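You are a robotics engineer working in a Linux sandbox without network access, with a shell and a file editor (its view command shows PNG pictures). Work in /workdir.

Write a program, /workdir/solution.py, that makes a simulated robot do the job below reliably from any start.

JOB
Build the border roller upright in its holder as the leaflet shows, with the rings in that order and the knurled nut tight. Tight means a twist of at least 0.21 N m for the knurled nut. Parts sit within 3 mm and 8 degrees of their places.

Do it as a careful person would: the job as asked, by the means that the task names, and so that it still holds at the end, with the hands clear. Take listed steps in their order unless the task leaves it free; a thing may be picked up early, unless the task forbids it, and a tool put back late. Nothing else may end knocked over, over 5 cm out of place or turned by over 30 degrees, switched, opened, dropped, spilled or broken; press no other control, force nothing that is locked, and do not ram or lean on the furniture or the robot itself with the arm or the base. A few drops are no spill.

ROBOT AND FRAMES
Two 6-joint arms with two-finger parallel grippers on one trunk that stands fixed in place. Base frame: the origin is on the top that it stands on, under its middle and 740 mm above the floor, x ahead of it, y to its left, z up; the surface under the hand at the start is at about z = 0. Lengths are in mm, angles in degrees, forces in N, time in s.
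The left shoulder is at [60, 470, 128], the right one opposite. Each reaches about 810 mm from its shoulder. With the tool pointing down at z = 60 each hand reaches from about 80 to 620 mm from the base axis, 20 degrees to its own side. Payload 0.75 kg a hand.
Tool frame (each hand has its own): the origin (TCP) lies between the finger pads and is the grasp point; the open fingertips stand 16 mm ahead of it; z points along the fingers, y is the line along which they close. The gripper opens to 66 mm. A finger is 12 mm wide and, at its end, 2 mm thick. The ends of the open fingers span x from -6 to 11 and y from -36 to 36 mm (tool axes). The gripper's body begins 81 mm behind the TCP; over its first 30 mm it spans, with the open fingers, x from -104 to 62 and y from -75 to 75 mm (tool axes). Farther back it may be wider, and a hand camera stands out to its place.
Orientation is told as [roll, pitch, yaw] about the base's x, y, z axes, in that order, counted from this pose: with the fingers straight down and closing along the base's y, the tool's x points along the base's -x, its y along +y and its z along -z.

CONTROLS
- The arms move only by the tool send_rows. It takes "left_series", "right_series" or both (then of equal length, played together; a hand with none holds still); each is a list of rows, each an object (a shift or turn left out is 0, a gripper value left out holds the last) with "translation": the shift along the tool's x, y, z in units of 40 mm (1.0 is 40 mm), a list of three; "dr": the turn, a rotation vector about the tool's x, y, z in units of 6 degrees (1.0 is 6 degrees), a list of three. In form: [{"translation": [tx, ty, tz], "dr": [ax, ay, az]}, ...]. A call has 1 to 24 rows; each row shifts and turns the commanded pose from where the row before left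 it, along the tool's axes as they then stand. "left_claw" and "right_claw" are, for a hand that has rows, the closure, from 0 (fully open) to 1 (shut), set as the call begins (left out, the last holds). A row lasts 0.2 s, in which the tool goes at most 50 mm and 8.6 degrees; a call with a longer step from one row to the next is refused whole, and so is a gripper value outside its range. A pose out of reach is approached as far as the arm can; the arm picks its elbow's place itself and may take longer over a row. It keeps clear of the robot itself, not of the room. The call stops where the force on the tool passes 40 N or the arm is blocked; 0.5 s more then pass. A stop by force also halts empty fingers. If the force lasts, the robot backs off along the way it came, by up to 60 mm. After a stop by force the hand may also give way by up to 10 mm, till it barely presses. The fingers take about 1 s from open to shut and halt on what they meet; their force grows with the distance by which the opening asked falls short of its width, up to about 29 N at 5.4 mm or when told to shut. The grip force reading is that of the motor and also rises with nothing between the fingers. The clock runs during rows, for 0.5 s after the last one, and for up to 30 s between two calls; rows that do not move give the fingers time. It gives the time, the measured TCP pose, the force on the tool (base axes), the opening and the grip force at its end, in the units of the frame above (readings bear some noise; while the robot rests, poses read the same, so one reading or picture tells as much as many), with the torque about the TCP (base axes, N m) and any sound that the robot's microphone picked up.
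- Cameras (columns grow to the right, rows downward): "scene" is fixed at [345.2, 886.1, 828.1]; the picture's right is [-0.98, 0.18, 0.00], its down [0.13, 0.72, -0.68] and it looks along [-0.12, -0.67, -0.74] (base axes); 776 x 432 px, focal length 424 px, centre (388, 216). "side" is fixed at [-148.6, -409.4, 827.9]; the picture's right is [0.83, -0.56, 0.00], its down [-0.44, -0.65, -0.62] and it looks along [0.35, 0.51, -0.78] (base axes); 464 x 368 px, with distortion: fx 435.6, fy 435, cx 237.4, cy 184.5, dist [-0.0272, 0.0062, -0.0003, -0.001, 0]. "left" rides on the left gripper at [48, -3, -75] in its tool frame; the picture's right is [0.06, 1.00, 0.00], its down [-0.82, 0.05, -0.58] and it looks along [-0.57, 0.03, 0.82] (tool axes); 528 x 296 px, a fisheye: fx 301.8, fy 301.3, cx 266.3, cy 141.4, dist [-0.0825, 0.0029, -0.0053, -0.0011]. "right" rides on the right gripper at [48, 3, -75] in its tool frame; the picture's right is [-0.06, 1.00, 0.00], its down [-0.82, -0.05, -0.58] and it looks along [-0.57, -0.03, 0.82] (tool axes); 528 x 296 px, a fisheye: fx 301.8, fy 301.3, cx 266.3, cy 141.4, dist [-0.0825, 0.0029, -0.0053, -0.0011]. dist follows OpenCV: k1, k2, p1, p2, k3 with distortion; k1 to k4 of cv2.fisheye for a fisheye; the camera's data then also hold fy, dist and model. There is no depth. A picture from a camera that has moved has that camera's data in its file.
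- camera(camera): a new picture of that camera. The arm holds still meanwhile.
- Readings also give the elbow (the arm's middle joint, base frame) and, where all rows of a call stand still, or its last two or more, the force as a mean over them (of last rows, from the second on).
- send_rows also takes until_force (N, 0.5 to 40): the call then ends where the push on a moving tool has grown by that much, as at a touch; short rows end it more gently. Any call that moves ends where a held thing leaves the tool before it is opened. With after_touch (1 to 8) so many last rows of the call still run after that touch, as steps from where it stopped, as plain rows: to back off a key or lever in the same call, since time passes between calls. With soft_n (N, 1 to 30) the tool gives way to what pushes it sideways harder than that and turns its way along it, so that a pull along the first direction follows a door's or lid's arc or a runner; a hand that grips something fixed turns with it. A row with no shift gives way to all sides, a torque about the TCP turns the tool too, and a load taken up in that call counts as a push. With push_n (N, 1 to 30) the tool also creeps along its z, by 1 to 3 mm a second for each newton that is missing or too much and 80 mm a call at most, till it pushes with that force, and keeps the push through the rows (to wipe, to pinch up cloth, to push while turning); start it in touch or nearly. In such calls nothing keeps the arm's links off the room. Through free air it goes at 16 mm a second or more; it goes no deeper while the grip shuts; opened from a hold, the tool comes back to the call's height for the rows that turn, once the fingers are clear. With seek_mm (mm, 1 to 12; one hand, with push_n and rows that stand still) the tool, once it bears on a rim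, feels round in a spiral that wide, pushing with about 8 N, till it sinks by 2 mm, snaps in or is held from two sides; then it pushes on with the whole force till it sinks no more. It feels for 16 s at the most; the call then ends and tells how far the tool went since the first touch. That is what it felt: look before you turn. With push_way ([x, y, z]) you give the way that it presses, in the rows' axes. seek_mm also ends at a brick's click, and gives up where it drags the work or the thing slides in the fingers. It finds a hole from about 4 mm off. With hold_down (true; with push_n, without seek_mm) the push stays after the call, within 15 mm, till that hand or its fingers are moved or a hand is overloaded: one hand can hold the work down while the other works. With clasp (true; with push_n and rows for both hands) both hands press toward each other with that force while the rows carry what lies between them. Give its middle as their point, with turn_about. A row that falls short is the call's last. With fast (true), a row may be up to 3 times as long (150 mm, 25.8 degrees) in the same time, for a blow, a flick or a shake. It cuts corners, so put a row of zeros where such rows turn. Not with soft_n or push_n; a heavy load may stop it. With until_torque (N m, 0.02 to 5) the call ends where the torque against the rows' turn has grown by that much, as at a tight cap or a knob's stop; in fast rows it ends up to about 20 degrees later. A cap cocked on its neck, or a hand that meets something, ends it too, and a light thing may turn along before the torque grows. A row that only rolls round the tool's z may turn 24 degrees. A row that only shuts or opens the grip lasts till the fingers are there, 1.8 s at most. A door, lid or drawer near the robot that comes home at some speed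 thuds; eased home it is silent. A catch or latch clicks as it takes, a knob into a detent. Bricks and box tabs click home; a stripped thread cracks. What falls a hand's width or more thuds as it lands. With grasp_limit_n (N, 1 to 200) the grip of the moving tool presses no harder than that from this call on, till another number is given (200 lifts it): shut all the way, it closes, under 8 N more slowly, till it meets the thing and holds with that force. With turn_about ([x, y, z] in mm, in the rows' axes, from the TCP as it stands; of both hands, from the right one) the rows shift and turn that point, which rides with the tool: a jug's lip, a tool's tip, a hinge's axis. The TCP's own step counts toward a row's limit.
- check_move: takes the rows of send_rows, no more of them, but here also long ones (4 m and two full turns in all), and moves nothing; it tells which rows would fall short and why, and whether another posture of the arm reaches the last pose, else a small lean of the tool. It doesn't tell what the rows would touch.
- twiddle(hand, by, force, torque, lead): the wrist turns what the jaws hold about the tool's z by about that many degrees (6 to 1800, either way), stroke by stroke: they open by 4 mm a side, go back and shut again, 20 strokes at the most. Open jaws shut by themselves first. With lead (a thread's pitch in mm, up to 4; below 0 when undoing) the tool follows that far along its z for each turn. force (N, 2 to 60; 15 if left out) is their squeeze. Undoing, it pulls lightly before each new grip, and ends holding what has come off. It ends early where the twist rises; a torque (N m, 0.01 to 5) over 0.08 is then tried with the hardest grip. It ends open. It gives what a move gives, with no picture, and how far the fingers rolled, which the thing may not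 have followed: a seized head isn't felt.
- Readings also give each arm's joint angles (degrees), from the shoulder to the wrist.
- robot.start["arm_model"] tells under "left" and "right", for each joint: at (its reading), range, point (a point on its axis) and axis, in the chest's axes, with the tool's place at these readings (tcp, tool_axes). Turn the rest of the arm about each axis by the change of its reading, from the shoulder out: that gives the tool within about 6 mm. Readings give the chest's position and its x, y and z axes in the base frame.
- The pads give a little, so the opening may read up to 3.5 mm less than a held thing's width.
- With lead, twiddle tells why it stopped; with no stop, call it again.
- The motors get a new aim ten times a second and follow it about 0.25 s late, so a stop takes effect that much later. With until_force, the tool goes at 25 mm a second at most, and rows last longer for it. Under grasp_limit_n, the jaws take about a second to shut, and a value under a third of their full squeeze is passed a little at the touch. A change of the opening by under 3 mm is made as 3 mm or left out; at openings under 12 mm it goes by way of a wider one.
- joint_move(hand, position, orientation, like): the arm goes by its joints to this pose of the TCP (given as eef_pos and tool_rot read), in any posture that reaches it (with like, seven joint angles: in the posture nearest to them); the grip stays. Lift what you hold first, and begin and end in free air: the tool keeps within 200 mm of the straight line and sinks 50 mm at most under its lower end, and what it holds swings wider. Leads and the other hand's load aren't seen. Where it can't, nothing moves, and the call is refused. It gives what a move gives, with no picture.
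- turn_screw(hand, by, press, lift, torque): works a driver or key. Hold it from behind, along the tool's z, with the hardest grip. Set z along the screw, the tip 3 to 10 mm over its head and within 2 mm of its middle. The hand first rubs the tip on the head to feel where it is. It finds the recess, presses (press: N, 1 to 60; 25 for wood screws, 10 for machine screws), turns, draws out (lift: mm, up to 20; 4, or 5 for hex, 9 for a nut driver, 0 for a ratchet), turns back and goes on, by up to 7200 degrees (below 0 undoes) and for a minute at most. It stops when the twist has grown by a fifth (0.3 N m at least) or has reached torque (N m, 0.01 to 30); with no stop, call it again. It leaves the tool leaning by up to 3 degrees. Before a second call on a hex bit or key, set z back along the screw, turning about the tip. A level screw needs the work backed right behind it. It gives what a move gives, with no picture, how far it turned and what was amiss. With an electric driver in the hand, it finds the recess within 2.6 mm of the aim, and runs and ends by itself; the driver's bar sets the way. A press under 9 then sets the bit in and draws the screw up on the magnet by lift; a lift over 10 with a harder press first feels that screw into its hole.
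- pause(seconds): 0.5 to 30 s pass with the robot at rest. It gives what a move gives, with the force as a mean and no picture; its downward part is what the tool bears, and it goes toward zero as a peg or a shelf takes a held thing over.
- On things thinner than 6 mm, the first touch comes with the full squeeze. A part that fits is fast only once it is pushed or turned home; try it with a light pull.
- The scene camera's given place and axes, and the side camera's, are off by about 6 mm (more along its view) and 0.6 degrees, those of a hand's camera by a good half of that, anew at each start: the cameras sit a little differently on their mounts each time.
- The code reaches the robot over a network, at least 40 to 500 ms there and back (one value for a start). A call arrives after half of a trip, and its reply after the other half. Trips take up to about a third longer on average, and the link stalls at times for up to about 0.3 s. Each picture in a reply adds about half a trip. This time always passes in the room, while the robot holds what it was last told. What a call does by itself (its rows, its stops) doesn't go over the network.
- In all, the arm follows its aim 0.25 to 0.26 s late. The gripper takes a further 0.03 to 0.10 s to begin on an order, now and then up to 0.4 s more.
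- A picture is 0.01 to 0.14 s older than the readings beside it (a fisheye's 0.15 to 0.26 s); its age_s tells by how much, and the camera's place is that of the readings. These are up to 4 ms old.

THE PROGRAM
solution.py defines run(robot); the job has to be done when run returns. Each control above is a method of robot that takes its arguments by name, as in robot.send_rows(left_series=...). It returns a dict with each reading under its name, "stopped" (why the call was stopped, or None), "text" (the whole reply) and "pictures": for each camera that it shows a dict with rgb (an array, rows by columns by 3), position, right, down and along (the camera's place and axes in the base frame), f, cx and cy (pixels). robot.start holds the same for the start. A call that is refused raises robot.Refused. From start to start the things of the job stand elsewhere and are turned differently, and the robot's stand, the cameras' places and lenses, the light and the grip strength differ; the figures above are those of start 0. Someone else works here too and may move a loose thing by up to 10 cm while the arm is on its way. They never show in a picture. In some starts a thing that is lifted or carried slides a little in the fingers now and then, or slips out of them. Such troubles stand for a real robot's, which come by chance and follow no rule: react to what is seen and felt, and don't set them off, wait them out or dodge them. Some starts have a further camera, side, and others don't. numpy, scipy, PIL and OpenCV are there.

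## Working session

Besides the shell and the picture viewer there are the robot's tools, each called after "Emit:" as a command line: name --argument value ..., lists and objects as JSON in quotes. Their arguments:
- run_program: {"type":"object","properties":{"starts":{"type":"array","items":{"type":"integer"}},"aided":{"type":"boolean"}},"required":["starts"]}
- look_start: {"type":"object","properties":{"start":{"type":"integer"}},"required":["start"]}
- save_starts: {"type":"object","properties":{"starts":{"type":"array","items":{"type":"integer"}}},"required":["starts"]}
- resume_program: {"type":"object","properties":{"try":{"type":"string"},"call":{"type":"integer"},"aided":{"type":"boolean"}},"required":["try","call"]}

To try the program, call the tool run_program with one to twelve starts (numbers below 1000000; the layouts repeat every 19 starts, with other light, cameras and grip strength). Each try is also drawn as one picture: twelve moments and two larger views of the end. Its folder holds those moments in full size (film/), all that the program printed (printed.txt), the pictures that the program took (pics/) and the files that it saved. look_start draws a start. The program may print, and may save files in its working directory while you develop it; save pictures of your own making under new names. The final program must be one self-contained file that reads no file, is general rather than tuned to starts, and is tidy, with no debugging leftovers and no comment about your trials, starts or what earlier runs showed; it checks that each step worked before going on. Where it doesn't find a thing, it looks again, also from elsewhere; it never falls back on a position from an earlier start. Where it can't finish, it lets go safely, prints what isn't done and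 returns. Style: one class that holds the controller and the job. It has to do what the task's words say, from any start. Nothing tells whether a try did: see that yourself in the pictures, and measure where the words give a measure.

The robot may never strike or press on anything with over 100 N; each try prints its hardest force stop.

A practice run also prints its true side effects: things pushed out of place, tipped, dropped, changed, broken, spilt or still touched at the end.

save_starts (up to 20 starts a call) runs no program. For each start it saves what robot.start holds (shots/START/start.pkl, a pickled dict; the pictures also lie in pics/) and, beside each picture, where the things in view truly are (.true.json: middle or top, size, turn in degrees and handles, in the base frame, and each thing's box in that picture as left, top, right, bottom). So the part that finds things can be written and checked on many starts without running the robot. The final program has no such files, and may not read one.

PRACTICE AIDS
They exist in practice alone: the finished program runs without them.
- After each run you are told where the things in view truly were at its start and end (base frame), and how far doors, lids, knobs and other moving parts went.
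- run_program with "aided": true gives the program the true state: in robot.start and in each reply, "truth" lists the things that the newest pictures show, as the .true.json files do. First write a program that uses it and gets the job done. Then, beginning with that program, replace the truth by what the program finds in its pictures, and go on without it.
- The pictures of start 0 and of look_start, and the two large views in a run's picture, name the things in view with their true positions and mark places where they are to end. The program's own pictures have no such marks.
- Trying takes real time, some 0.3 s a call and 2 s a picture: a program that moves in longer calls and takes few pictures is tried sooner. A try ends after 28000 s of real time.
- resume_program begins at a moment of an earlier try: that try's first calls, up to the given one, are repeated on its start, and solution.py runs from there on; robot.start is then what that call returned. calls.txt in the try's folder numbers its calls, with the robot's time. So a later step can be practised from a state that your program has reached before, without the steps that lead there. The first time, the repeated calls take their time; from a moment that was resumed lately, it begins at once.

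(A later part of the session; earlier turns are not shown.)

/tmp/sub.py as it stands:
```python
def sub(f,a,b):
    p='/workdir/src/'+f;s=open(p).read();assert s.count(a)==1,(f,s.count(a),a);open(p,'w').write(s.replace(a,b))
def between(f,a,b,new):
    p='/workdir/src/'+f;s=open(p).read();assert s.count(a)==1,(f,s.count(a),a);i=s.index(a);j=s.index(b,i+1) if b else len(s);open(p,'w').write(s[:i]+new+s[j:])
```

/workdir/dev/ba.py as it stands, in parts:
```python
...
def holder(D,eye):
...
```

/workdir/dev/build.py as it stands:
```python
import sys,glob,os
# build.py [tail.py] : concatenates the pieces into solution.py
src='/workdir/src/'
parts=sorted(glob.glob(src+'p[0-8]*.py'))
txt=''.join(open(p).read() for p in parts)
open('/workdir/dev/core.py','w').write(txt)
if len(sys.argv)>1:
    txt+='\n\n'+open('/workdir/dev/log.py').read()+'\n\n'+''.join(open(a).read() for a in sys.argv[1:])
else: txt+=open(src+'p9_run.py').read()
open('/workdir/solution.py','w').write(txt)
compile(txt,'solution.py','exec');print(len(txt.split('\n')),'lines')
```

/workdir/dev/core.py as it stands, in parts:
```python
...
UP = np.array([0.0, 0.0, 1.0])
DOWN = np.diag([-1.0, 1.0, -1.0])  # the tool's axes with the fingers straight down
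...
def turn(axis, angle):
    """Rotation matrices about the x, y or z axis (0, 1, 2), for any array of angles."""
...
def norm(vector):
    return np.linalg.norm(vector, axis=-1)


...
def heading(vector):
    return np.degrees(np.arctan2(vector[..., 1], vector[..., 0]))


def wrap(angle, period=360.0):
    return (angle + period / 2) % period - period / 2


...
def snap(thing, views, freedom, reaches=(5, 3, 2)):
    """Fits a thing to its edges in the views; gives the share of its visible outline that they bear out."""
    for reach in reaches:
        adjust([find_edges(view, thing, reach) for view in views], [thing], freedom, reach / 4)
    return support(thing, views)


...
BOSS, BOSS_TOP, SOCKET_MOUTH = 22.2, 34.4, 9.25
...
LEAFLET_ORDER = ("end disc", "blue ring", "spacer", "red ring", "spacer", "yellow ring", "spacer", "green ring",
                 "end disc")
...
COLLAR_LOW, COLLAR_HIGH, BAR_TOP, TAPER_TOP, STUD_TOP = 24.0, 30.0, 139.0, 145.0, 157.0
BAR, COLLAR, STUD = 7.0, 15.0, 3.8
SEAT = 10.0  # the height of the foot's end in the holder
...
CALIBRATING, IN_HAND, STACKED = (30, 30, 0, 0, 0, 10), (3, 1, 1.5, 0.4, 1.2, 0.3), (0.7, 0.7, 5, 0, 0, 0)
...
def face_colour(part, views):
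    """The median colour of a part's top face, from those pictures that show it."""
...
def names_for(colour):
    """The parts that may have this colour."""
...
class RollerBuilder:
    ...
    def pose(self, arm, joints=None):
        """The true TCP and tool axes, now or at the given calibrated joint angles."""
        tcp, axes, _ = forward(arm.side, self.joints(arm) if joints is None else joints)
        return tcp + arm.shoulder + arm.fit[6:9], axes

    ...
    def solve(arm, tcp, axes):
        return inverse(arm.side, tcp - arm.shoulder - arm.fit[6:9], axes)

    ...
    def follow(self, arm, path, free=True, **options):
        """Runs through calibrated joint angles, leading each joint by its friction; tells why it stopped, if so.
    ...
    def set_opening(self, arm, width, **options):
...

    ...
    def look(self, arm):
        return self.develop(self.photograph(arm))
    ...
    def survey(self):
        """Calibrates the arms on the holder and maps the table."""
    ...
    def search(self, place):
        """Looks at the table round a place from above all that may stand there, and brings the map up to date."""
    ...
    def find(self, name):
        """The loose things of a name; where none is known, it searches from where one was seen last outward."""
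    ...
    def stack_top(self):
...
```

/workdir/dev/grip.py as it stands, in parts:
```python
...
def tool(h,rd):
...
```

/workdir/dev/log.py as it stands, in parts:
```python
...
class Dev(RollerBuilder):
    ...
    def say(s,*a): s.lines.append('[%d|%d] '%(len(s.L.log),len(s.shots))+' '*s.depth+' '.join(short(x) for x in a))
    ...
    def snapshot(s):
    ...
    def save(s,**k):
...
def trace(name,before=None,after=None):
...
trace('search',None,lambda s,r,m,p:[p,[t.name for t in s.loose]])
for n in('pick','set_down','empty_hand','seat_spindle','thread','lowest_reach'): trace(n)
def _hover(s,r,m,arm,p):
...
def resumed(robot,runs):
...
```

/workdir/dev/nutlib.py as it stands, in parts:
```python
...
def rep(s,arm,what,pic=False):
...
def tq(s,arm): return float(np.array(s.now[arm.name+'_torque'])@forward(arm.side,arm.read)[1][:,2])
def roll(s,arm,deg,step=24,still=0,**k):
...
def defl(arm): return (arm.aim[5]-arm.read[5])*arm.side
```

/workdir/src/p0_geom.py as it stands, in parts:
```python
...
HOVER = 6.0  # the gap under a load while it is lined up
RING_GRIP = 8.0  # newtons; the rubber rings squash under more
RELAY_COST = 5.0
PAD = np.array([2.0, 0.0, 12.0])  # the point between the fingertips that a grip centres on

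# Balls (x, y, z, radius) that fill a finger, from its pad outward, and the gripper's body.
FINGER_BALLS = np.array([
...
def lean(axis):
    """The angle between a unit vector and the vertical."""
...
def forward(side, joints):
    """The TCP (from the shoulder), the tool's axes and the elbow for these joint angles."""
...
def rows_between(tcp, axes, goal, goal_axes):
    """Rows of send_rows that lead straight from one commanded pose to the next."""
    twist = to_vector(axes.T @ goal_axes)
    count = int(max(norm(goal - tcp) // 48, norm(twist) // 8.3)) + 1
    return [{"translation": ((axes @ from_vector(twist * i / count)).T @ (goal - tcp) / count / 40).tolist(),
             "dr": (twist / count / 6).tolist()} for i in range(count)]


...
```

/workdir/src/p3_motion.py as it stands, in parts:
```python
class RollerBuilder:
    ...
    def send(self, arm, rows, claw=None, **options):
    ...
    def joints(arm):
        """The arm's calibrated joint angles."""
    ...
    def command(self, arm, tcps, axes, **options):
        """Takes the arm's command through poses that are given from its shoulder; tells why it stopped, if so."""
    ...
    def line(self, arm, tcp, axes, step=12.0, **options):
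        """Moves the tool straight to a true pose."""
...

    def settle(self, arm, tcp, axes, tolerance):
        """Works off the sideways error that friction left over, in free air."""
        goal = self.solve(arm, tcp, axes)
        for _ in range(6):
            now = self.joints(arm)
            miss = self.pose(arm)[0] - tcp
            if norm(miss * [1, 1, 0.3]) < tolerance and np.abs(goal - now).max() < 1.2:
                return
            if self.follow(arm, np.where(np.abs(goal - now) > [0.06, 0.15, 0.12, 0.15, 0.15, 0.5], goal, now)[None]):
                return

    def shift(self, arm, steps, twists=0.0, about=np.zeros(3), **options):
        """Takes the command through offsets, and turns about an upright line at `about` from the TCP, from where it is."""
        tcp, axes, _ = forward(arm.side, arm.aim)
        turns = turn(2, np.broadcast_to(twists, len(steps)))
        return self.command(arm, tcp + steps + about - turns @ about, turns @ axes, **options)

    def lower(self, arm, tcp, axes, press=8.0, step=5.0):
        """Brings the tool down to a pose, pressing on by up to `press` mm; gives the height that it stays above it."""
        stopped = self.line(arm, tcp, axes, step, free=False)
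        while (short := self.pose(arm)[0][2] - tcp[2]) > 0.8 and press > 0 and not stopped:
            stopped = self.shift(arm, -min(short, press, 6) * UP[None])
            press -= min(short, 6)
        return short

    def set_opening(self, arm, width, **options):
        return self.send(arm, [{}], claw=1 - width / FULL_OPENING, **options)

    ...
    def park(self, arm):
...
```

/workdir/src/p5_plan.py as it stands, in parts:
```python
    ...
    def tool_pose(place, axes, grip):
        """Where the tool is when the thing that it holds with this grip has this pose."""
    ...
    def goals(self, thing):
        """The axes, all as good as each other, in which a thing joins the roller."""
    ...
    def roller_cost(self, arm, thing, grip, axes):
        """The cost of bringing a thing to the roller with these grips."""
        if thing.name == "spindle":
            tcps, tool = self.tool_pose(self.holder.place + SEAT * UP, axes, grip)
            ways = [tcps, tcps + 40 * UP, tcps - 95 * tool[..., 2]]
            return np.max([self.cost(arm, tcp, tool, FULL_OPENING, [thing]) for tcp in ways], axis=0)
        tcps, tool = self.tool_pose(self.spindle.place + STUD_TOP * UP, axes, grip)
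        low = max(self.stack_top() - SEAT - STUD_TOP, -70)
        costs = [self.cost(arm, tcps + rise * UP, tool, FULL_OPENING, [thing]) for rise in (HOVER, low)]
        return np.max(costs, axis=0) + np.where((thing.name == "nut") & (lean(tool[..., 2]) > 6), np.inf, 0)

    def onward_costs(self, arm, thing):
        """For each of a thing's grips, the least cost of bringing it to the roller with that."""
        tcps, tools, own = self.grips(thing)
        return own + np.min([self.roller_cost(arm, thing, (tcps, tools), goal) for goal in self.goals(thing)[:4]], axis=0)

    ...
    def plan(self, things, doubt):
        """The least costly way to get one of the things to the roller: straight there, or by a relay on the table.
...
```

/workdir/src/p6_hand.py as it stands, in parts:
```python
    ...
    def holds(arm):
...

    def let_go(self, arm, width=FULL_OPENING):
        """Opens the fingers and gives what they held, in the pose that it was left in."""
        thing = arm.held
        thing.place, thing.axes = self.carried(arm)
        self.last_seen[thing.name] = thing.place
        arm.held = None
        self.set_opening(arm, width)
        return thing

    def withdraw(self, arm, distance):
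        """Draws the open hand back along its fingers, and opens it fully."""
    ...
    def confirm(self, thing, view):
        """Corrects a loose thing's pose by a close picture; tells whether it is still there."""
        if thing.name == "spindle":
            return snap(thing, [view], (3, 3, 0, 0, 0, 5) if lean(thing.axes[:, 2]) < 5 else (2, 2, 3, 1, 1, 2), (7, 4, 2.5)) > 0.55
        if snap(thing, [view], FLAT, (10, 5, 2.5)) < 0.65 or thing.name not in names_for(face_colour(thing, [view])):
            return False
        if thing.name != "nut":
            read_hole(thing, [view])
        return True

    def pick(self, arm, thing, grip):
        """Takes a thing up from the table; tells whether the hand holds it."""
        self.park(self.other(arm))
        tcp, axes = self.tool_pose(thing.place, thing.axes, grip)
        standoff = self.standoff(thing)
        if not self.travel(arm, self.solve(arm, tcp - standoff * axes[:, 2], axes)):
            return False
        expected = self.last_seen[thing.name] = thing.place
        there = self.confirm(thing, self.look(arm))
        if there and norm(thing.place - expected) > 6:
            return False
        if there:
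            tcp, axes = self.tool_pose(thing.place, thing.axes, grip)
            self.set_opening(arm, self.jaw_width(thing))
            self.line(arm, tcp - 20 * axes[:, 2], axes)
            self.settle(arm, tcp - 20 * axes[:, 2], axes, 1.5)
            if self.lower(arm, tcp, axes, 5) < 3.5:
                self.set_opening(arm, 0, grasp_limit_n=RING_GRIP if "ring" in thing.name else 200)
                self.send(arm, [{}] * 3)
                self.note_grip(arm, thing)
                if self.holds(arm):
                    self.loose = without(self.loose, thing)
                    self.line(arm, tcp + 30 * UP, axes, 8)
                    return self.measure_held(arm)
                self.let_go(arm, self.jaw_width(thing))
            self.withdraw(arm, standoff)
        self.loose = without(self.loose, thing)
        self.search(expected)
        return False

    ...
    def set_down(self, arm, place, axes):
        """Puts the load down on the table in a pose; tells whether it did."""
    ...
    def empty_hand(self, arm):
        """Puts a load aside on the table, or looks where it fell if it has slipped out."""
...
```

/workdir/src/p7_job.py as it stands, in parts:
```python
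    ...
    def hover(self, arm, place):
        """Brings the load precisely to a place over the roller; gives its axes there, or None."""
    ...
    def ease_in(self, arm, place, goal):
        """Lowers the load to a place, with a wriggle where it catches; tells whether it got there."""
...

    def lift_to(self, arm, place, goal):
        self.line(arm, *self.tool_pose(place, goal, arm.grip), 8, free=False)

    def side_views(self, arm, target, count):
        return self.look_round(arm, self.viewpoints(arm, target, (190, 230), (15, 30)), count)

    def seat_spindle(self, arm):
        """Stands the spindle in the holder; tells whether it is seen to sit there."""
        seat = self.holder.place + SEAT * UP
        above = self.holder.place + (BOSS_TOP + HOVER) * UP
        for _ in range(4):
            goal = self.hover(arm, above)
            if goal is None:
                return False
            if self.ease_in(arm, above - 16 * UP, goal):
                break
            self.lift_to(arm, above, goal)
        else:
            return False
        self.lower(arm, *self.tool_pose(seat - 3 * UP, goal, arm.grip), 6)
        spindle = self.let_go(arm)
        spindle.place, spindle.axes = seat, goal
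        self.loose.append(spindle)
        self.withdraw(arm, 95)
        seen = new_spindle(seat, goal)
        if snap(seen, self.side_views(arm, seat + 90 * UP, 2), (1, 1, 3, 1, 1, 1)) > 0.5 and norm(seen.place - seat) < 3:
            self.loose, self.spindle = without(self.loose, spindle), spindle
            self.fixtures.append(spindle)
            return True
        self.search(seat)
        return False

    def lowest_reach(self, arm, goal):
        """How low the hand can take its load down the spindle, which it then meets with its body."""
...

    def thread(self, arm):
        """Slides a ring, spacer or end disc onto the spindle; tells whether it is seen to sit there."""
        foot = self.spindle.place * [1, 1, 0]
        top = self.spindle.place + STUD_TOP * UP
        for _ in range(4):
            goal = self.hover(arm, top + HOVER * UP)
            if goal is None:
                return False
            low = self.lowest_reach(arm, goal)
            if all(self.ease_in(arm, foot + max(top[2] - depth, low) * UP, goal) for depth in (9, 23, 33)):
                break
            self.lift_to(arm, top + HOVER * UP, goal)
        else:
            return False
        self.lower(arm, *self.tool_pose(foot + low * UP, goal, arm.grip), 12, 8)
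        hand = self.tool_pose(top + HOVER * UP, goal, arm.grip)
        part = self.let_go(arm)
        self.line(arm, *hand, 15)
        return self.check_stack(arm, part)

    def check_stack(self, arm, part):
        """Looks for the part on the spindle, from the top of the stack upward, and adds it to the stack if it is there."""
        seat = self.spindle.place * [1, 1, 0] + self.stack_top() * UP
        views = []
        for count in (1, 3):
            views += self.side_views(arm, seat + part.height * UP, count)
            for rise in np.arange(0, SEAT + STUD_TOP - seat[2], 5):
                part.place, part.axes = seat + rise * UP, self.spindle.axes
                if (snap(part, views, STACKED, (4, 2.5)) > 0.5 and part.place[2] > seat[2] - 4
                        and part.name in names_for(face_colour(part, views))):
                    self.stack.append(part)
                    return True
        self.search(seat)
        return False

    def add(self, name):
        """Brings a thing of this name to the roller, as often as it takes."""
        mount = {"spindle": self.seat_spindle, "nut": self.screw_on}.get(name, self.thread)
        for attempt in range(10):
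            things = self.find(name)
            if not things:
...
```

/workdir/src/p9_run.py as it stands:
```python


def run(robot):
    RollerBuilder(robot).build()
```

```bash
cd /workdir; cut -c1-220 runs/013_start4/notes.txt
```

```text
[0|0] begin tcp [ -0.5  -1.2 177.9] j6 139 lean 0.9 open 31.20 F [ 1.7  2.8 -2.8] T [ 2. -5.  7.] 
[2|0] rewound T -0.04 defl -0.37
[5|0] settle 3 [-0.9 -0.2  0.3]
[7|0] gripped tcp [  0.1  -0.6 175. ] j6 -149 lean 0.2 open 31.20 F [-10.5 -15.3  -0.5] T [10. -8.  2.] 
[9|0] turned T -0.06 defl 0.52 grip 7.10
[11|1]     tcp [  0.1  -0.3 171.4] j6 150 lean 0.5 open 31.20 F [-5.  -8.8  0.3] T [-1. 10.  6.] spi [330.0, 0.0, 89.0] yaw -93.0 tilt 0 | knu [330.0, -1.0, 165.0] yaw -99.0 tilt 0
[13|1] rewound T 0.05 defl -0.83
[15|1] settle 2 [ 0.4 -0.9  1. ]
[17|1] gripped tcp [ -0.1  -0.8 173.4] j6 -149 lean 0.4 open 31.20 F [ -9.5 -17.8  -2.2] T [ 24. -12.  -3.] 
[19|1] turned T -0.07 defl 0.37 grip 6.90
[21|2]     tcp [  0.7  -0.4 170.5] j6 151 lean 0.5 open 31.20 F [ -8.4 -15.8  -0.9] T [27.  0.  7.] spi [330.0, 0.0, 89.0] yaw -93.0 tilt 0 | knu [330.0, 0.0, 164.0] yaw -32.0 tilt 0
[23|2] rewound T 0.03 defl -0.74
[26|2] settle 3 [-0.5  0.8 -0.4]
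[28|2] gripped tcp [ -0.6   0.  178.4] j6 -149 lean 0.2 open 31.20 F [ 7.7 13.6  4.4] T [-22.  15.   2.] 
[30|2] turned T -0.06 defl 0.26 grip 6.20
[32|3]     tcp [ -0.2  -0.3 178.8] j6 151 lean 0.8 open 31.20 F [12.9 19.9  9. ] T [-28.  10.   6.] spi [330.0, 1.0, 89.0] yaw -93.0 tilt 1 | knu [329.0, 2.0, 164.0] yaw 35.0 tilt 1
[34|3] rewound T -0.03 defl -0.88
[36|3] settle 2 [ 0.6 -0.3  0.3]
[38|3] gripped tcp [  0.7  -0.3 175. ] j6 -149 lean 0.1 open 31.50 F [-1.5 -0.5  2.3] T [-17.   5.  -1.] 
[40|3] turned T -0.02 defl 0.46 grip 7.10
[42|4]     tcp [  0.4   0.3 170.9] j6 151 lean 0.2 open 31.20 F [ 5.9 10.8  6.4] T [-26.  11.   2.] spi [330.0, 0.0, 89.0] yaw -93.0 tilt 0 | knu [330.0, 0.0, 162.0] yaw 103.0 tilt 0
[44|4] rewound T 0.01 defl -0.60
[46|4] settle 2 [0.3 0.6 1. ]
[48|4] gripped tcp [ -0.3   1.4 175.6] j6 -149 lean 0.2 open 31.20 F [-1.6 -0.9  1.9] T [-5. 13.  4.] 
[50|4] turned T -0.02 defl 0.33 grip 7.00
[52|5]     tcp [  1.2   2.1 173.3] j6 151 lean 0.3 open 31.20 F [2.2 3.4 5.1] T [-29.   3.   2.] spi [330.0, 1.0, 89.0] yaw -90.0 tilt 1 | knu [331.0, 3.0, 162.0] yaw 170.0 tilt 1
[54|5] rewound T 0.03 defl -0.48
[56|5] settle 2 [-0.6 -0.5 -0.5]
[58|5] gripped tcp [ -1.   -1.5 174.5] j6 -149 lean 0.4 open 31.50 F [ 3.1  5.6 -0.1] T [-8.  8.  5.] 
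[60|5] turned T -0.05 defl -0.17 grip 6.60
[62|6]     tcp [ -0.3  -1.2 174.9] j6 150 lean 0.1 open 31.20 F [3.1 5.  0.7] T [16.  2.  5.] spi [330.0, 0.0, 89.0] yaw -93.0 tilt 0 | knu [329.0, -1.0, 160.0] yaw -124.0 tilt 0
[64|6] rewound T -0.03 defl -0.71
[65|6] settle 1 [ 0.2  0.4 -0.4]
[67|6] gripped tcp [  1.4   1.  174.5] j6 -149 lean 0.2 open 31.50 F [-2.6 -3.3  0.6] T [-2.  3.  2.] 
[69|6] turned T -0.11 defl 0.58 grip 7.00
[71|7]     tcp [  1.1   0.9 170.2] j6 150 lean 0.3 open 31.20 F [-5.1 -9.5  0.5] T [ 5.  7. 11.] spi [330.0, 0.0, 89.0] yaw -93.0 tilt 0 | knu [331.0, 1.0, 160.0] yaw 58.0 tilt 0
[73|7] rewound T 0.06 defl -1.03
[74|7] settle 1 [-0.4  0.3  2.6]
[76|7] gripped tcp [  0.1  -0.1 181.8] j6 -149 lean 0.7 open 31.20 F [-0.9 -0.2  1. ] T [ 15. -10.   0.] 
[78|7] !! send_rows stopped in row 5 (right hand): the held thing left the tool; the commanded pose is now the measured one stopped in row 5 (right hand): the held thing left the tool; the commanded pose is now the measu
[78|7] turned T 0.04 defl 225.17 grip 1.60
[80|8]     tcp [  7.   -4.7 179.6] j6 -74 lean 0.8 open 20.50 F [5.7 9.  4.9] T [-18.   5.  -4.] spi [327.0, 2.0, 89.0] yaw -90.0 tilt 3 | knu [324.0, 5.0, 160.0] yaw 52.0 tilt 3
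[82|8] !! send_rows None right hand out of reach, approached as far as the arm can: row 5 (row 5: joint 6 at its end (1 is at the shoulder); short by 1.0 mm and 15.0 degrees)
[82|8] rewound T 0.07 defl 24.88
[83|8]  !! send_rows None right hand out of reach, approached as far as the arm can: row 1 (row 1: joint 6 at its end (1 is at the shoulder); short by 5.0 mm and 6.0 degrees)
[86|8] settle 4 [0.7 0.2 0.3]
[88|8] gripped tcp [  0.6   0.2 169.9] j6 -175 lean 0.1 open 31.50 F [ 9.3 15.6  9.5] T [-19.  18.   3.] 
[90|8] turned T -0.20 defl 0.91 grip 6.60
[92|9]     tcp [ -4.1   4.1 169.9] j6 125 lean 0.4 open 29.60 F [-0.2  1.1  1.8] T [ 30. -14.  20.] spi [329.0, -1.0, 89.0] yaw -92.0 tilt 1 | knu [329.0, -2.0, 160.0] yaw -63.0 tilt 1
[94|9] rewound T 0.01 defl -0.45
[100|9] settle 6 [ 1.6 -0.6 -0. ]
[102|9] gripped tcp [  0.6   0.2 174.4] j6 -150 lean 0.2 open 31.50 F [-0.4 -2.3  0.4] T [-5.  4. -5.] 
[104|9] turned T -0.15 defl 0.61 grip 6.70
[106|10]     tcp [ -4.6   5.1 171. ] j6 150 lean 0.3 open 27.00 F [ 5.4 11.5  6.5] T [-5. 22. 15.] spi [328.0, -3.0, 89.0] yaw -90.0 tilt 3 | knu [326.0, -6.0, 160.0] yaw -72.0 tilt 3
[110|11] open tcp [  1.6   0.2 169.5] j6 -150 lean 0.3 open 41.80 F [-3.6 -8.2 -4. ] T [ 19. -15.  -4.] spi [330.0, 0.0, 89.0] yaw -87.0 tilt 0 | knu [330.0, 0.0, 159.0] yaw -69.0 tilt 0
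[113|11] step j6 3.2 T -0.05 defl 0.59 
[114|11] step j6 6.4 T -0.31 defl 1.36 
[115|11] step j6 9.5 T -0.37 defl 2.22 
[116|11] step j6 14.1 T -0.23 defl 1.67 
[117|11] step j6 18.0 T -0.27 defl 1.71 
[120|12] step j6 22.7 T -0.20 defl 1.02 spi [330.0, 0.0, 89.0] yaw -93.0 tilt 0 | knu [330.0, 0.0, 159.0] yaw -75.0 tilt 0
[121|12] step j6 27.0 T -0.18 defl 0.77 
[122|12] step j6 29.9 T -0.29 defl 1.84 
[123|12] step j6 33.3 T -0.41 defl 2.44 
[124|12] step j6 38.0 T -0.21 defl 1.79 
[125|12] step j6 42.3 T -0.27 defl 1.42 
[128|13] step j6 46.9 T -0.23 defl 0.89 spi [330.0, 0.0, 89.0] yaw -93.0 tilt 0 | knu [330.0, 0.0, 159.0] yaw -75.0 tilt 0
[129|13] step j6 50.0 T -0.30 defl 1.80 
[130|13] step j6 53.7 T -0.41 defl 2.09 
[131|13] step j6 57.5 T -0.37 defl 2.23 
[132|13] step j6 62.9 T -0.16 defl 0.86 
[133|13] step j6 66.3 T -0.20 defl 1.44 
[136|14] step j6 69.9 T -0.29 defl 1.91 spi [330.0, 0.0, 89.0] yaw -94.0 tilt 0 | knu [330.0, 1.0, 159.0] yaw -76.0 tilt 0
[137|14] step j6 75.5 T -0.06 defl 0.29 
[138|14] step j6 79.5 T -0.05 defl 0.22 
[139|14] step j6 82.8 T -0.07 defl 0.92 
[140|14] step j6 85.6 T -0.36 defl 2.13 
[141|14] step j6 91.6 T -0.05 defl 0.14 
[144|15] step j6 94.8 T -0.18 defl 0.95 spi [330.0, 3.0, 89.0] yaw -90.0 tilt 3 | knu [329.0, 7.0, 160.0] yaw -71.0 tilt 3
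[145|15] !! send_rows stopped in row 3 (right hand): the held thing left the tool; the commanded pose is now the measured one stopped in row 3 (right hand): the held thing left the tool; the commanded pose is now the mea
[145|15] step j6 99.5 T 0.01 defl 0.26 
[146|15] step j6 103.2 T -0.06 defl 0.58 
[147|15] step j6 107.3 T -0.05 defl 0.49 
[148|15] step j6 111.2 T -0.01 defl 0.61 
[149|15] step j6 115.0 T -0.06 defl 0.78 
[152|16] step j6 119.1 T -0.01 defl 0.68 spi [331.0, 2.0, 89.0] yaw -90.0 tilt 2 | knu [331.0, 4.0, 160.0] yaw -71.0 tilt 2
[152|16] real 518.86 cpu 2.10
```

```bash
cd /workdir/dev; cat > t7.py <<'E'
def rel(s,arm):
    v=s.look(arm);T={t['name']:t for t in s.L.truth}
    return 'rel %.0f spi %s tilt %s nutz %s'%(wrap(T['knurled nut']['yaw']-T['spindle']['yaw']),T['spindle']['yaw'],T['spindle']['tilt'],T['knurled nut']['centre'][2])
def run(robot):
    b=s=resumed(robot,[('013_start4',624)]);t0=time.time();arm=b.arms[1]
    try:
        tcp=s.spindle.place*[1,1,0]+(s.stack_top()+19.5)*UP
        def regrip():
            for i in range(5):
                s.set_opening(arm,42)
                roll(s,arm,-150-arm.aim[5]*arm.side)
                ax=s.pose(arm)[1];ax=turn(2,heading(ax[:,1])-90)@DOWN
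                for k in range(6):
                    if norm(s.pose(arm)[0]-tcp)<1.5: break
                    s.follow(arm,s.solve(arm,tcp,ax)[None]);s.say('  err',s.pose(arm)[0]-tcp)
                s.set_opening(arm,0,grasp_limit_n=200);rep(s,arm,'gripped')
                if abs(s.pose(arm)[0][2]-tcp[2])<2.5: break
        regrip();j0=arm.read[5]
        roll(s,arm,100);peak=0
        for i in range(30):
            roll(s,arm,8 if peak<.12 else 4,4,0);T=-tq(s,arm);peak=max(peak,T)
            s.say('j6 %.1f T %.2f defl %.2f'%(arm.read[5]-j0,T,defl(arm)),'z %.1f'%s.pose(arm)[0][2],arm.opening,s.now[arm.name+'_gripper_force'],rel(s,arm) if i%2 or peak>.12 else '')
            if peak>.36 or arm.read[5]>150: break
        s.states[len(s.L.log)]=s.snapshot()
        s.say('back')
        for i in range(12):
            roll(s,arm,-2.5,4,0);s.say('j6 %.1f T %.2f defl %.2f'%(arm.read[5]-j0,-tq(s,arm),defl(arm)),rel(s,arm))
    except Exception: b.say(traceback.format_exc()[-400:])
    b.say('real',time.time()-t0,'cpu',time.process_time());b.save()
E
python3 build.py nutlib.py t7.py
```

```text
1573 lines
```

Emit:
resume_program --try "013_start4" --call 624 --aided true

```text
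start 4: the program ran to its end; ended at 1262 s after 136 calls; force stops 0; side effects: wk roller nut is still touched; picture: runs/014_start4/film.png
truly, at the start (base frame, mm): spindle middle [428.0, 307.0, 79.0], turned -70.0 degrees; end disc middle [139.0, -118.0, 5.0], turned -52.0 degrees; dot ring middle [121.0, 141.0, 8.0], turned -141.0 degrees; spacer middle [322.0, -375.0, 5.0], turned -78.0 degrees; diamond ring middle [358.0, -174.0, 8.0], turned 35.0 degrees; spacer middle [470.0, 237.0, 5.0], turned 69.0 degrees; bar ring middle [468.0, -392.0, 8.0], turned 74.0 degrees; spacer middle [210.0, 212.0, 5.0], turned 114.0 degrees; cross ring middle [210.0, 310.0, 8.0], turned -88.0 degrees; end disc middle [401.0, -264.0, 5.0], turned -76.0 degrees; knurled nut middle [547.0, -295.0, 6.0], turned 10.0 degrees; spindle block middle [410.0, 150.0, 16.0], turned -90.0 degrees; leaflet middle [610.0, -31.0, 133.0], turned -91.0 degrees
truly, at the end (base frame, mm): spindle middle [332.0, 1.0, 89.0], turned -90.0 degrees; end disc middle [331.0, 1.0, 45.0], turned 180.0 degrees; dot ring middle [331.0, 1.0, 58.0], turned -1.0 degrees; spacer middle [332.0, 1.0, 97.0], turned 0.0 degrees; diamond ring middle [332.0, 1.0, 84.0], turned 0.0 degrees; spacer middle [333.0, 1.0, 123.0], turned 0.0 degrees; bar ring middle [333.0, 2.0, 110.0], turned 90.0 degrees; spacer middle [332.0, 1.0, 71.0], turned 0.0 degrees; cross ring middle [334.0, 2.0, 136.0], turned 179.0 degrees; end disc middle [334.0, 2.0, 149.0], turned 1.0 degrees; knurled nut middle [334.0, 2.0, 160.0], turned 66.0 degrees; spindle block middle [410.0, 150.0, 16.0], turned -90.0 degrees; leaflet middle [610.0, -31.0, 133.0], turned -91.0 degrees
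```

```bash
cd /workdir; cut -c1-200 runs/014_start4/notes.txt
```

```text
[3|0]   err [-0.4 -0.9  2.3]
[4|0]   err [-0.1 -0.1 -2.2]
[5|0]   err [ 0.2  0.5 -1.7]
[6|0]   err [-1.   0.   6.8]
[7|0]   err [-0.   0.7 -3.2]
[8|0]   err [-0.5 -0.1 -2.1]
[9|0] gripped tcp [  0.2  -0.1 172.2] j6 -149 lean 0.3 open 30.80 F [ 9.3 18.   2.7] T [-22.  23.  -1.] 
[13|1] j6 107.0 T 0.13 defl 0.66 z 172.1 30.80 24.00 rel -138 spi -93.0 tilt 0 nutz 160.0
[16|2] j6 110.8 T 0.12 defl 0.85 z 172.1 30.80 24.40 rel -142 spi -93.0 tilt 0 nutz 160.0
[19|3] j6 115.0 T 0.16 defl 0.64 z 172.1 30.80 24.20 rel -146 spi -93.0 tilt 1 nutz 160.0
[22|4] j6 118.8 T 0.18 defl 0.85 z 172.1 30.80 24.00 rel -150 spi -93.0 tilt 1 nutz 160.0
[25|5] j6 122.8 T 0.20 defl 0.85 z 172.1 30.80 24.40 rel -154 spi -93.0 tilt 1 nutz 160.0
[28|6] j6 126.6 T 0.17 defl 1.05 z 172.0 30.80 24.00 rel -157 spi -93.0 tilt 0 nutz 160.0
[31|7] j6 130.3 T 0.21 defl 1.36 z 172.0 30.80 24.10 rel -160 spi -93.0 tilt 0 nutz 160.0
[34|8] j6 134.8 T 0.17 defl 0.90 z 172.1 30.80 24.40 rel -161 spi -93.0 tilt 0 nutz 160.0
[37|9] j6 138.7 T 0.23 defl 1.01 z 172.2 30.80 24.20 rel -164 spi -93.0 tilt 0 nutz 160.0
[40|10] j6 142.6 T 0.26 defl 1.10 z 172.3 30.80 24.10 rel -166 spi -93.0 tilt 0 nutz 160.0
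[43|11] j6 146.7 T 0.18 defl 0.97 z 172.4 30.80 24.00 rel -170 spi -93.0 tilt 0 nutz 160.0
[46|12] j6 150.5 T 0.23 defl 1.15 z 172.7 30.80 24.10 rel -172 spi -93.0 tilt 0 nutz 160.0
[49|13] j6 154.3 T 0.28 defl 1.38 z 172.8 30.80 24.20 rel -175 spi -94.0 tilt 0 nutz 160.0
[52|14] j6 158.1 T 0.31 defl 1.55 z 172.8 30.80 24.40 rel -178 spi -93.0 tilt 0 nutz 160.0
[55|15] j6 162.5 T 0.23 defl 1.15 z 172.9 30.80 24.20 rel 178 spi -93.0 tilt 0 nutz 160.0
[58|16] j6 165.9 T 0.29 defl 1.75 z 173.0 30.80 24.10 rel 175 spi -93.0 tilt 0 nutz 160.0
[61|17] j6 170.3 T 0.32 defl 1.35 z 173.1 30.80 24.10 rel 172 spi -94.0 tilt 0 nutz 160.0
[64|18] j6 173.9 T 0.34 defl 1.74 z 173.1 30.80 24.30 rel 168 spi -94.0 tilt 0 nutz 160.0
[67|19] j6 177.5 T 0.36 defl 2.13 z 173.1 30.80 24.00 rel 165 spi -94.0 tilt 0 nutz 160.0
[70|20] j6 182.0 T 0.34 defl 1.68 z 173.0 30.80 24.10 rel 163 spi -94.0 tilt 0 nutz 160.0
[73|21] j6 186.4 T 0.22 defl 1.23 z 173.2 30.80 24.20 rel 162 spi -93.0 tilt 0 nutz 160.0
[76|22] j6 190.9 T 0.19 defl 0.76 z 173.6 30.40 24.40 rel 162 spi -93.0 tilt 1 nutz 160.0
[79|23] j6 194.6 T 0.25 defl 1.05 z 173.6 30.00 24.30 rel 162 spi -93.0 tilt 1 nutz 160.0
[82|24] j6 198.2 T 0.27 defl 1.42 z 173.5 30.00 24.30 rel 161 spi -89.0 tilt 2 nutz 160.0
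[85|25] j6 203.3 T 0.11 defl 0.35 z 174.2 28.50 24.30 rel 161 spi -90.0 tilt 2 nutz 160.0
[88|26] j6 207.7 T 0.02 defl -0.00 z 174.2 27.70 23.80 rel 161 spi -90.0 tilt 2 nutz 160.0
[91|27] j6 212.3 T -0.04 defl -0.62 z 174.3 22.40 23.70 rel 161 spi -90.0 tilt 3 nutz 160.0
[94|28] j6 214.5 T 0.19 defl 1.15 z 174.0 22.00 24.30 rel 159 spi -90.0 tilt 3 nutz 160.0
[95|28] !! send_rows stopped in row 1 (right hand): the held thing left the tool; the commanded pose is now the measured one stopped in row 1 (right hand): the held thing left the tool; the commanded 
[97|29] j6 219.9 T 0.03 defl -0.28 z 175.6 0.00 17.90 rel 156 spi -90.0 tilt 2 nutz 160.0
[100|30] j6 223.8 T 0.01 defl -0.13 z 173.9 0.00 18.10 rel 156 spi -90.0 tilt 3 nutz 160.0
[100|30] back
[103|31] j6 221.8 T -0.04 defl -0.63 rel 156 spi -90.0 tilt 3 nutz 160.0
[106|32] j6 219.0 T -0.01 defl -0.35 rel 156 spi -90.0 tilt 3 nutz 160.0
[109|33] j6 216.8 T 0.01 defl -0.66 rel 156 spi -90.0 tilt 3 nutz 160.0
[112|34] j6 214.2 T 0.01 defl -0.57 rel 156 spi -90.0 tilt 2 nutz 160.0
[115|35] j6 211.5 T -0.03 defl -0.37 rel 156 spi -90.0 tilt 3 nutz 160.0
[118|36] j6 209.2 T 0.05 defl -0.56 rel 156 spi -90.0 tilt 3 nutz 160.0
[121|37] j6 206.7 T -0.06 defl -0.55 rel 156 spi -90.0 tilt 3 nutz 160.0
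[124|38] j6 204.2 T -0.01 defl -0.56 rel 156 spi -90.0 tilt 3 nutz 160.0
[127|39] j6 201.7 T -0.02 defl -0.57 rel 156 spi -90.0 tilt 3 nutz 160.0
[130|40] j6 199.4 T 0.02 defl -0.69 rel 156 spi -90.0 tilt 3 nutz 160.0
[133|41] j6 196.6 T -0.02 defl -0.47 rel 156 spi -90.0 tilt 2 nutz 160.0
[136|42] j6 194.3 T -0.03 defl -0.68 rel 156 spi -90.0 tilt 2 nutz 160.0
[136|42] real 270.78 cpu 3.69
```

```bash
cd /workdir/dev; python3 - <<'E'
from sub import *
sub('p0_geom.py','''RELAY_COST = 5.0
''','''RELAY_COST = 5.0
TIGHT = 0.21  # N m that the nut has to bear
STROKE = 155.0  # how far the wrist turns either way while it works the nut
''')
sub('p0_geom.py','''    count = int(max(norm(goal - tcp) // 48, norm(twist) // 8.3)) + 1
''','''    if norm(goal - tcp) + norm(twist[:2]) < 1e-4:
        count = int(abs(twist[2]) // 23) + 1
        return [{"dr": [0.0, 0.0, twist[2] / count / 6]}] * count
    count = int(max(norm(goal - tcp) // 48, norm(twist) // 8.3)) + 1
''')
between('p3_motion.py','    def settle(','    def shift(','''    def settle(self, arm, tcp, axes, sideways, upward=3.5):
        """Works off the error that friction left over, in free air, till it is within the given bounds."""
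        goal = self.solve(arm, tcp, axes)
        for _ in range(6):
            now = self.joints(arm)
            miss = self.pose(arm)[0] - tcp
            if norm(miss / [sideways, sideways, upward]) < 1 and np.abs(goal - now).max() < 1.2:
                return
            if self.follow(arm, np.where(np.abs(goal - now) > [0.06, 0.15, 0.12, 0.15, 0.15, 0.5], goal, now)[None]):
                return

''')
between('p3_motion.py','    def lower(','    def set_opening(','''    def roll(self, arm, angle):
        """Turns the wrist alone, the way that tightens a nut."""
        aims = arm.aim + np.outer([0.5, 1], [0, 0, 0, 0, 0, arm.side * angle])
        return self.command(arm, *forward(arm.side, aims)[:2])

    def lower(self, arm, tcp, axes, press=8.0, step=5.0):
        """Brings the tool down to a pose, pressing on by up to `press` mm; gives the height that it stays above it."""
        stopped = self.line(arm, tcp, axes, step, free=False)
        while (short := self.pose(arm)[0][2] - tcp[2]) > 1 and press > 0 and not stopped:
            stopped = self.shift(arm, -min(short, press, 6) * UP[None])
            press -= np.clip(short, 4, 6)
        return short

''')
sub('p5_plan.py','''        return np.max(costs, axis=0) + np.where((thing.name == "nut") & (lean(tool[..., 2]) > 6), np.inf, 0)
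''','''        if thing.name != "nut":
            return np.max(costs, axis=0)
        wound = arm.side * self.solve(arm, tcps, tool)[..., 5] + STROKE
        return np.where(lean(tool[..., 2]) < 6, np.max(costs, axis=0) + np.abs(wound - 15) / 30, np.inf)
''')
sub('p5_plan.py','self.goals(thing)[:4]]','self.goals(thing)]')
sub('p6_hand.py','''                    self.line(arm, tcp + 30 * UP, axes, 8)
''','''                    rise = SEAT + STUD_TOP + HOVER - thing.place[2] if self.on_spindle(thing) else 30
                    self.line(arm, tcp + rise * UP, axes, 8)
''')
sub('p6_hand.py','''    def let_go(''','''    def on_spindle(self, thing):
        return bool(self.spindle) and norm((thing.place - self.spindle.place)[:2]) < BAR

    def let_go(''')
between('p7_job.py','    def lift_to(','    def side_views','''    def engage(self, arm, rim, depths):
        """Lines the load up over the roller's rim and eases it down by each of the depths; gives its axes, or None."""
        for _ in range(4):
            goal = self.hover(arm, rim + HOVER * UP)
            if goal is None or all(self.ease_in(arm, rim - depth * UP, goal) for depth in depths):
                return goal
            self.line(arm, *self.tool_pose(rim + HOVER * UP, goal, arm.grip), 8, free=False)
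        return None

''')
between('p7_job.py','        above = self.holder.place + (BOSS_TOP','        self.lower(arm, *self.tool_pose(seat - 3','''        goal = self.engage(arm, self.holder.place + BOSS_TOP * UP, [10])
        if goal is None:
            return False
''')
between('p7_job.py','    def thread(',None,'''    def thread(self, arm):
        """Slides a ring, spacer or end disc onto the spindle; tells whether it is seen to sit on the stack."""
        top = self.spindle.place + STUD_TOP * UP
        goal = self.engage(arm, top, np.unique(np.minimum([9, 23, 33], top[2] - self.stack_top())))
        if goal is None:
            return False
        low = self.spindle.place * [1, 1, 0] + self.lowest_reach(arm, goal) * UP
        self.lower(arm, *self.tool_pose(low, goal, arm.grip), 12, 8)
        hand = self.tool_pose(top + HOVER * UP, goal, arm.grip)
        part = self.let_go(arm)
        self.line(arm, *hand, 15)
        return self.check_stack(arm, part)

    def check_stack(self, arm, part):
        """Looks for a part along the spindle; it joins the stack if it sits on it, and is loose again if it hangs higher."""
        seat = self.spindle.place * [1, 1, 0] + self.stack_top() * UP
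        views = []
        for count in (2, 3):
            views += self.side_views(arm, seat + part.height * UP, count)
            for rise in np.arange(0, SEAT + STUD_TOP - seat[2] + 2, 5):
                part.place, part.axes = seat + rise * UP, self.spindle.axes
                if (snap(part, views, STACKED, (4, 2.5)) > 0.5 and part.place[2] > seat[2] - 4
                        and part.name in names_for(face_colour(part, views))):
                    seated = part.place[2] < seat[2] + 5
                    (self.stack if seated else self.loose).append(part)
                    return seated
        self.search(seat)
        return False

    def twist(self, arm, readings=1):
        """The torque that the wrist bears against tightening, as a mean of some readings."""
        replies = [self.now] + [self.send(arm, [{}] * 2) for _ in range(readings - 1)]
        return -np.mean([reply[arm.name + "_torque"] for reply in replies], axis=0) @ forward(arm.side, arm.read)[1][:, 2]

    def regrip(self, arm, wrist):
        """Opens, turns the wrist to an angle and grips the nut on the stud again, with the fingertips clear of the end disc."""
        tcp = self.spindle.place * [1, 1, 0] + (self.stack_top() + 20.5) * UP
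        for _ in range(4):
            self.set_opening(arm, 44)
            self.roll(arm, wrist - arm.side * arm.aim[5])
            self.settle(arm, tcp, turn(2, heading(self.pose(arm)[1][:, 1]) - 90) @ DOWN, 1.3, 2.5)
            self.set_opening(arm, 0, grasp_limit_n=200)
            if self.holds(arm) and abs(self.pose(arm)[0][2] - tcp[2]) < 2.7:
                break
        return self.holds(arm)

    def tighten(self, arm):
        """Runs the nut down stroke by stroke and tightens it; gives the angle turned and the twist that it has borne."""
        idle, turned, borne, slips = [0.05] * 3, 0.0, 0.0, 0
        while turned < 4500 and slips < 4 and borne < TIGHT * (1.15 if slips > 1 else 1.4):
            if turned and not self.regrip(arm, -STROKE):
                break
            width, net, most = arm.opening, 0.0, 0.0
            self.shift(arm, -2 * UP[None])
            while borne < 1.4 * TIGHT and (room := STROKE - arm.side * arm.aim[5]) > 5:
                step = min(room, 40 if max(net, borne) < 0.1 else 10)
                stopped = self.roll(arm, step)
                turned += step
                net = self.twist(arm) - np.median(idle)
                if net > 0.1:
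                    net = self.twist(arm, 5) - np.median(idle)
                elif borne < 0.1:
                    idle.append(net + np.median(idle))
                most, borne = max(most, net), max(borne, net)
                if stopped or arm.opening < width - 0.9 or (most > 0.16 and net < most - 0.1):
                    slips += 1
                    break
            turned += 1
        return turned, borne

    def screw_on(self, arm):
        """Sets the nut on the stud and tightens it; tells whether it is tight and seen to sit on the stack."""
        top = self.spindle.place + STUD_TOP * UP
        if self.engage(arm, top, [6]) is None:
            return False
        turned, borne = self.tighten(arm)
        nut = self.let_go(arm)
        self.withdraw(arm, 12)
        return self.check_stack(arm, nut) and borne > TIGHT

    def add(self, name):
        """Brings a thing of this name to the roller, as often as it takes."""
        mount = {"spindle": self.seat_spindle, "nut": self.screw_on}.get(name, self.thread)
        for attempt in range(10):
            things = [thing for thing in self.loose if self.on_spindle(thing)] or self.find(name)
            if not things:
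                raise RuntimeError(f"no {name} was found")
            way = self.plan(things, max(attempt - 1, 0))
            if not np.isfinite(way.cost):
                raise RuntimeError(f"the {name} is out of reach")
            if self.pick(way.arm, way.thing, way.grip):
                if way.relay:
                    self.set_down(way.arm, *way.relay)
                elif mount(way.arm):
                    return
            if way.arm.held:
                self.empty_hand(way.arm)
        raise RuntimeError(f"the {name} would not go on")

    def build(self):
        """Does the job, and leaves both hands empty and clear whatever happens."""
        steps = ["spindle", *LEAFLET_ORDER, "nut"]
        try:
            self.survey()
            while steps:
                self.add(steps[0])
                steps.pop(0)
        except (RuntimeError, self.robot.Refused) as trouble:
            print(f"Stopped: {trouble}. Not done: {', '.join(steps)}.")
        for arm in self.arms:
            if arm.held:
                self.empty_hand(arm)
            self.park(arm)
''')
E
python3 - <<'E'
s=open('/workdir/dev/log.py').read()
s=s.replace("for n in('pick',","trace('twist',None,lambda s,r,m,arm,n=1:[n,r,'j6 %.0f'%arm.read[5],'z %.1f'%s.pose(arm)[0][2],arm.opening] if n>1 else None)\ntrace('regrip',None,lambda s,r,m,arm,w:[r,s.pose(arm)[0]-s.holder.place,arm.opening,s.now[arm.name+'_gripper_force']])\nfor n in('tighten','screw_on','pick',")
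open('/workdir/dev/log.py','w').write(s)
E
cat > t6.py <<'E'
def run(robot):
    b=resumed(robot,[('010_start1',454),('010_start4',523)]);t0=time.time()
    try: b.add('nut');[b.park(a) for a in b.arms]
    except Exception: b.say(traceback.format_exc()[-900:])
    b.say('real',time.time()-t0,'cpu',time.process_time());b.save()
E
python3 build.py t6.py
```

```text
1602 lines
```

Emit:
resume_program --try "010_start1" --call 454 --aided true

```text
start 1: the program ran to its end; ended at 1183 s after 251 calls; force stops 0; side effects: none; picture: runs/015_start1/film.png
truly, at the start (base frame, mm): spindle middle [497.0, 263.0, 79.0], turned -85.0 degrees; end disc middle [257.0, -148.0, 5.0], turned 104.0 degrees; dot ring middle [89.0, 122.0, 8.0], turned -79.0 degrees; spacer middle [363.0, 121.0, 5.0], turned 80.0 degrees; diamond ring middle [379.0, -2.0, 8.0], turned 139.0 degrees; spacer middle [283.0, 275.0, 5.0], turned -27.0 degrees; bar ring middle [388.0, -111.0, 8.0], turned -155.0 degrees; spacer middle [315.0, 345.0, 5.0], turned -83.0 degrees; cross ring middle [190.0, 20.0, 8.0], turned 14.0 degrees; end disc middle [220.0, -337.0, 5.0], turned 82.0 degrees; knurled nut middle [333.0, -220.0, 6.0], turned 138.0 degrees; spindle block middle [360.0, 200.0, 16.0], turned -90.0 degrees; leaflet middle [574.0, 3.0, 133.0], turned -88.0 degrees; sealed dye bottle middle [650.0, -350.0, 55.0], turned -93.0 degrees; sealed dye bottle middle [638.0, -415.0, 55.0], turned -92.0 degrees
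truly, at the end (base frame, mm): spindle middle [280.0, 50.0, 89.0], turned -91.0 degrees; end disc middle [279.0, 50.0, 45.0], turned -2.0 degrees; dot ring middle [279.0, 50.0, 58.0], turned -92.0 degrees; spacer middle [280.0, 50.0, 122.0], turned 88.0 degrees; diamond ring middle [280.0, 50.0, 84.0], turned 89.0 degrees; spacer middle [280.0, 50.0, 96.0], turned -3.0 degrees; bar ring middle [280.0, 50.0, 109.0], turned -2.0 degrees; spacer middle [280.0, 50.0, 71.0], turned -92.0 degrees; cross ring middle [280.0, 50.0, 135.0], turned -2.0 degrees; end disc middle [280.0, 50.0, 148.0], turned -91.0 degrees; knurled nut middle [280.0, 50.0, 160.0], turned 10.0 degrees; spindle block middle [360.0, 200.0, 16.0], turned -90.0 degrees
```

```bash
cd /workdir; cut -c1-170 runs/015_start1/notes.txt
```

```text
[0|0] ===== nut
[0|0]  plan [ 325.5 -220.1    0. ] 10.03 2.0s right lean 0.00 relay [150.  40.   0.]
[4|1]   confirm True 0.75 [0.5 0.9 0. ] TRUE-EST [3.  0.1 0. ] dyaw 22 tilt 0/0.0
[6|1]   settle 0 [-0.1 -0.  -0.6]
[7|1]   lower 1 z 17.50 [-0.7 -0.4  0.8] F [0.5 0.5 4. ]
[12|2]   measure_held True 30.80 moved [-0.2  0.3 -1.3] tilt [ -0.3   0.2 -30.3] TRUE-EST [ 2.8  0.7 -0.3] dyaw -9 tilt 0/0.6
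[12|2]  pick True
[16|2]   lower 2 z 15.76 [0.7 0.1 1.3] F [ 0.   2.1 11.2]
[19|2]  set_down True
[19|2]  plan [150.  40.   0.] 3.35 0.7s left lean 0.00 relay None
[24|3]   confirm True 0.93 [ 0.3 -0.6  0. ] TRUE-EST [-0.3 -1.5  0. ] dyaw -9 tilt 0/0.0
[27|3]   settle 1 [-1.  -0.3 -1.8]
[28|3]   lower 1 z 17.50 [-0.2 -0.6  0.5] F [-1.1 -2.   4.9]
[33|4]   measure_held True 30.80 moved [ 0.5  0.1 -0.2] tilt [  0.    1.4 -20.3] TRUE-EST [ 0.9 -0.4  0.5] dyaw -31 tilt 0/1.0
[33|4]  pick True
[36|5]    measure_held True 30.80 moved [-0.   0.   0.1] tilt [-0.1 -0.1  0. ] TRUE-EST [ 1.6  0.3 -1.1] dyaw -30 tilt 2/0.2
[38|5]    settle 1 [0.1 0.5 0.1]
[38|5]   hover True [ 62.8  24.1  63.1  -0.3  93.8 151.6]
[40|5]    lower 2 z 177.29 [-0.8 -0.7  1.7] F [  6.6 -11.8   6.4]
[52|5]     settle 1 [-0.7 -0.7 -0.9]
[53|5]    regrip True [ -0.6  -0.9 172.4] 30.80 20.10
[65|5]     settle 1 [ 0.  -0.2  0.4]
[66|5]    regrip True [  0.1   0.3 176.8] 30.80 19.80
[78|5]     settle 1 [ 1.  -0.6  0.7]
[79|5]    regrip True [  0.2  -0.6 173.4] 31.00 20.10
[91|5]     settle 1 [ 0.  -0.4 -0.7]
[92|5]    regrip True [ -0.1  -0.4 176.3] 31.20 20.40
[103|5]     settle 0 [ 0.1 -0.4  2.2]
[104|5]    regrip True [ -0.6   0.2 177.1] 30.80 19.90
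[116|5]     settle 1 [-0.2  0.9  1.4]
[117|5]    regrip True [ -0.5   0.2 175.4] 30.80 20.50
[128|5]     settle 0 [-0.7 -0.4 -1.3]
[129|5]    regrip True [ -0.7  -0.5 173.2] 31.00 20.20
[136|5]    twist 5 0.09 j6 75 z 172.9 30.80
[141|5]    twist 5 0.14 j6 35 z 172.7 31.00
[146|5]    twist 5 0.27 j6 26 z 172.7 31.00
[151|5]    twist 5 0.14 j6 15 z 172.6 31.00
[154|5]     settle 1 [ 0.3 -0.  -1.5]
[155|5]    regrip True [ -0.2  -0.3 173. ] 31.00 20.20
[161|5]    twist 5 0.22 j6 145 z 173.1 31.00
[166|5]    twist 5 0.21 j6 135 z 172.8 31.20
[171|5]    twist 5 0.21 j6 125 z 172.8 31.20
[177|5]    twist 5 0.16 j6 105 z 172.6 30.80
[182|5]    twist 5 0.13 j6 95 z 172.9 30.00
[186|5]     settle 2 [0.2 0.4 1.2]
[187|5]    regrip True [ -0.3   0.5 176.4] 31.00 20.00
[193|5]    twist 5 0.23 j6 146 z 176.2 30.80
[198|5]    twist 5 0.18 j6 135 z 176.1 31.00
[203|5]    twist 5 0.27 j6 126 z 176.1 30.80
[208|5]    twist 5 0.27 j6 116 z 176.2 31.20
[213|5]    twist 5 0.25 j6 105 z 176.8 30.40
[218|5]    twist 5 0.14 j6 95 z 177.2 28.70
[221|5]     settle 1 [ 0.4  0.1 -0.6]
[222|5]    regrip True [ -0.3  -0.4 174. ] 30.80 19.70
[228|5]    twist 5 0.21 j6 145 z 173.9 30.80
[233|5]    twist 5 0.13 j6 135 z 174.0 30.80
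[238|5]    twist 5 0.24 j6 125 z 173.6 30.60
[239|5]   tighten (2474.00,0.24)
[250|7]   check_stack True dz 1.67 TRUE-EST [ 2.   0.1 -1.7] dyaw 10 tilt 0/0.0
[250|7]  screw_on True
[251|7] real 604.42 cpu 5.05
```

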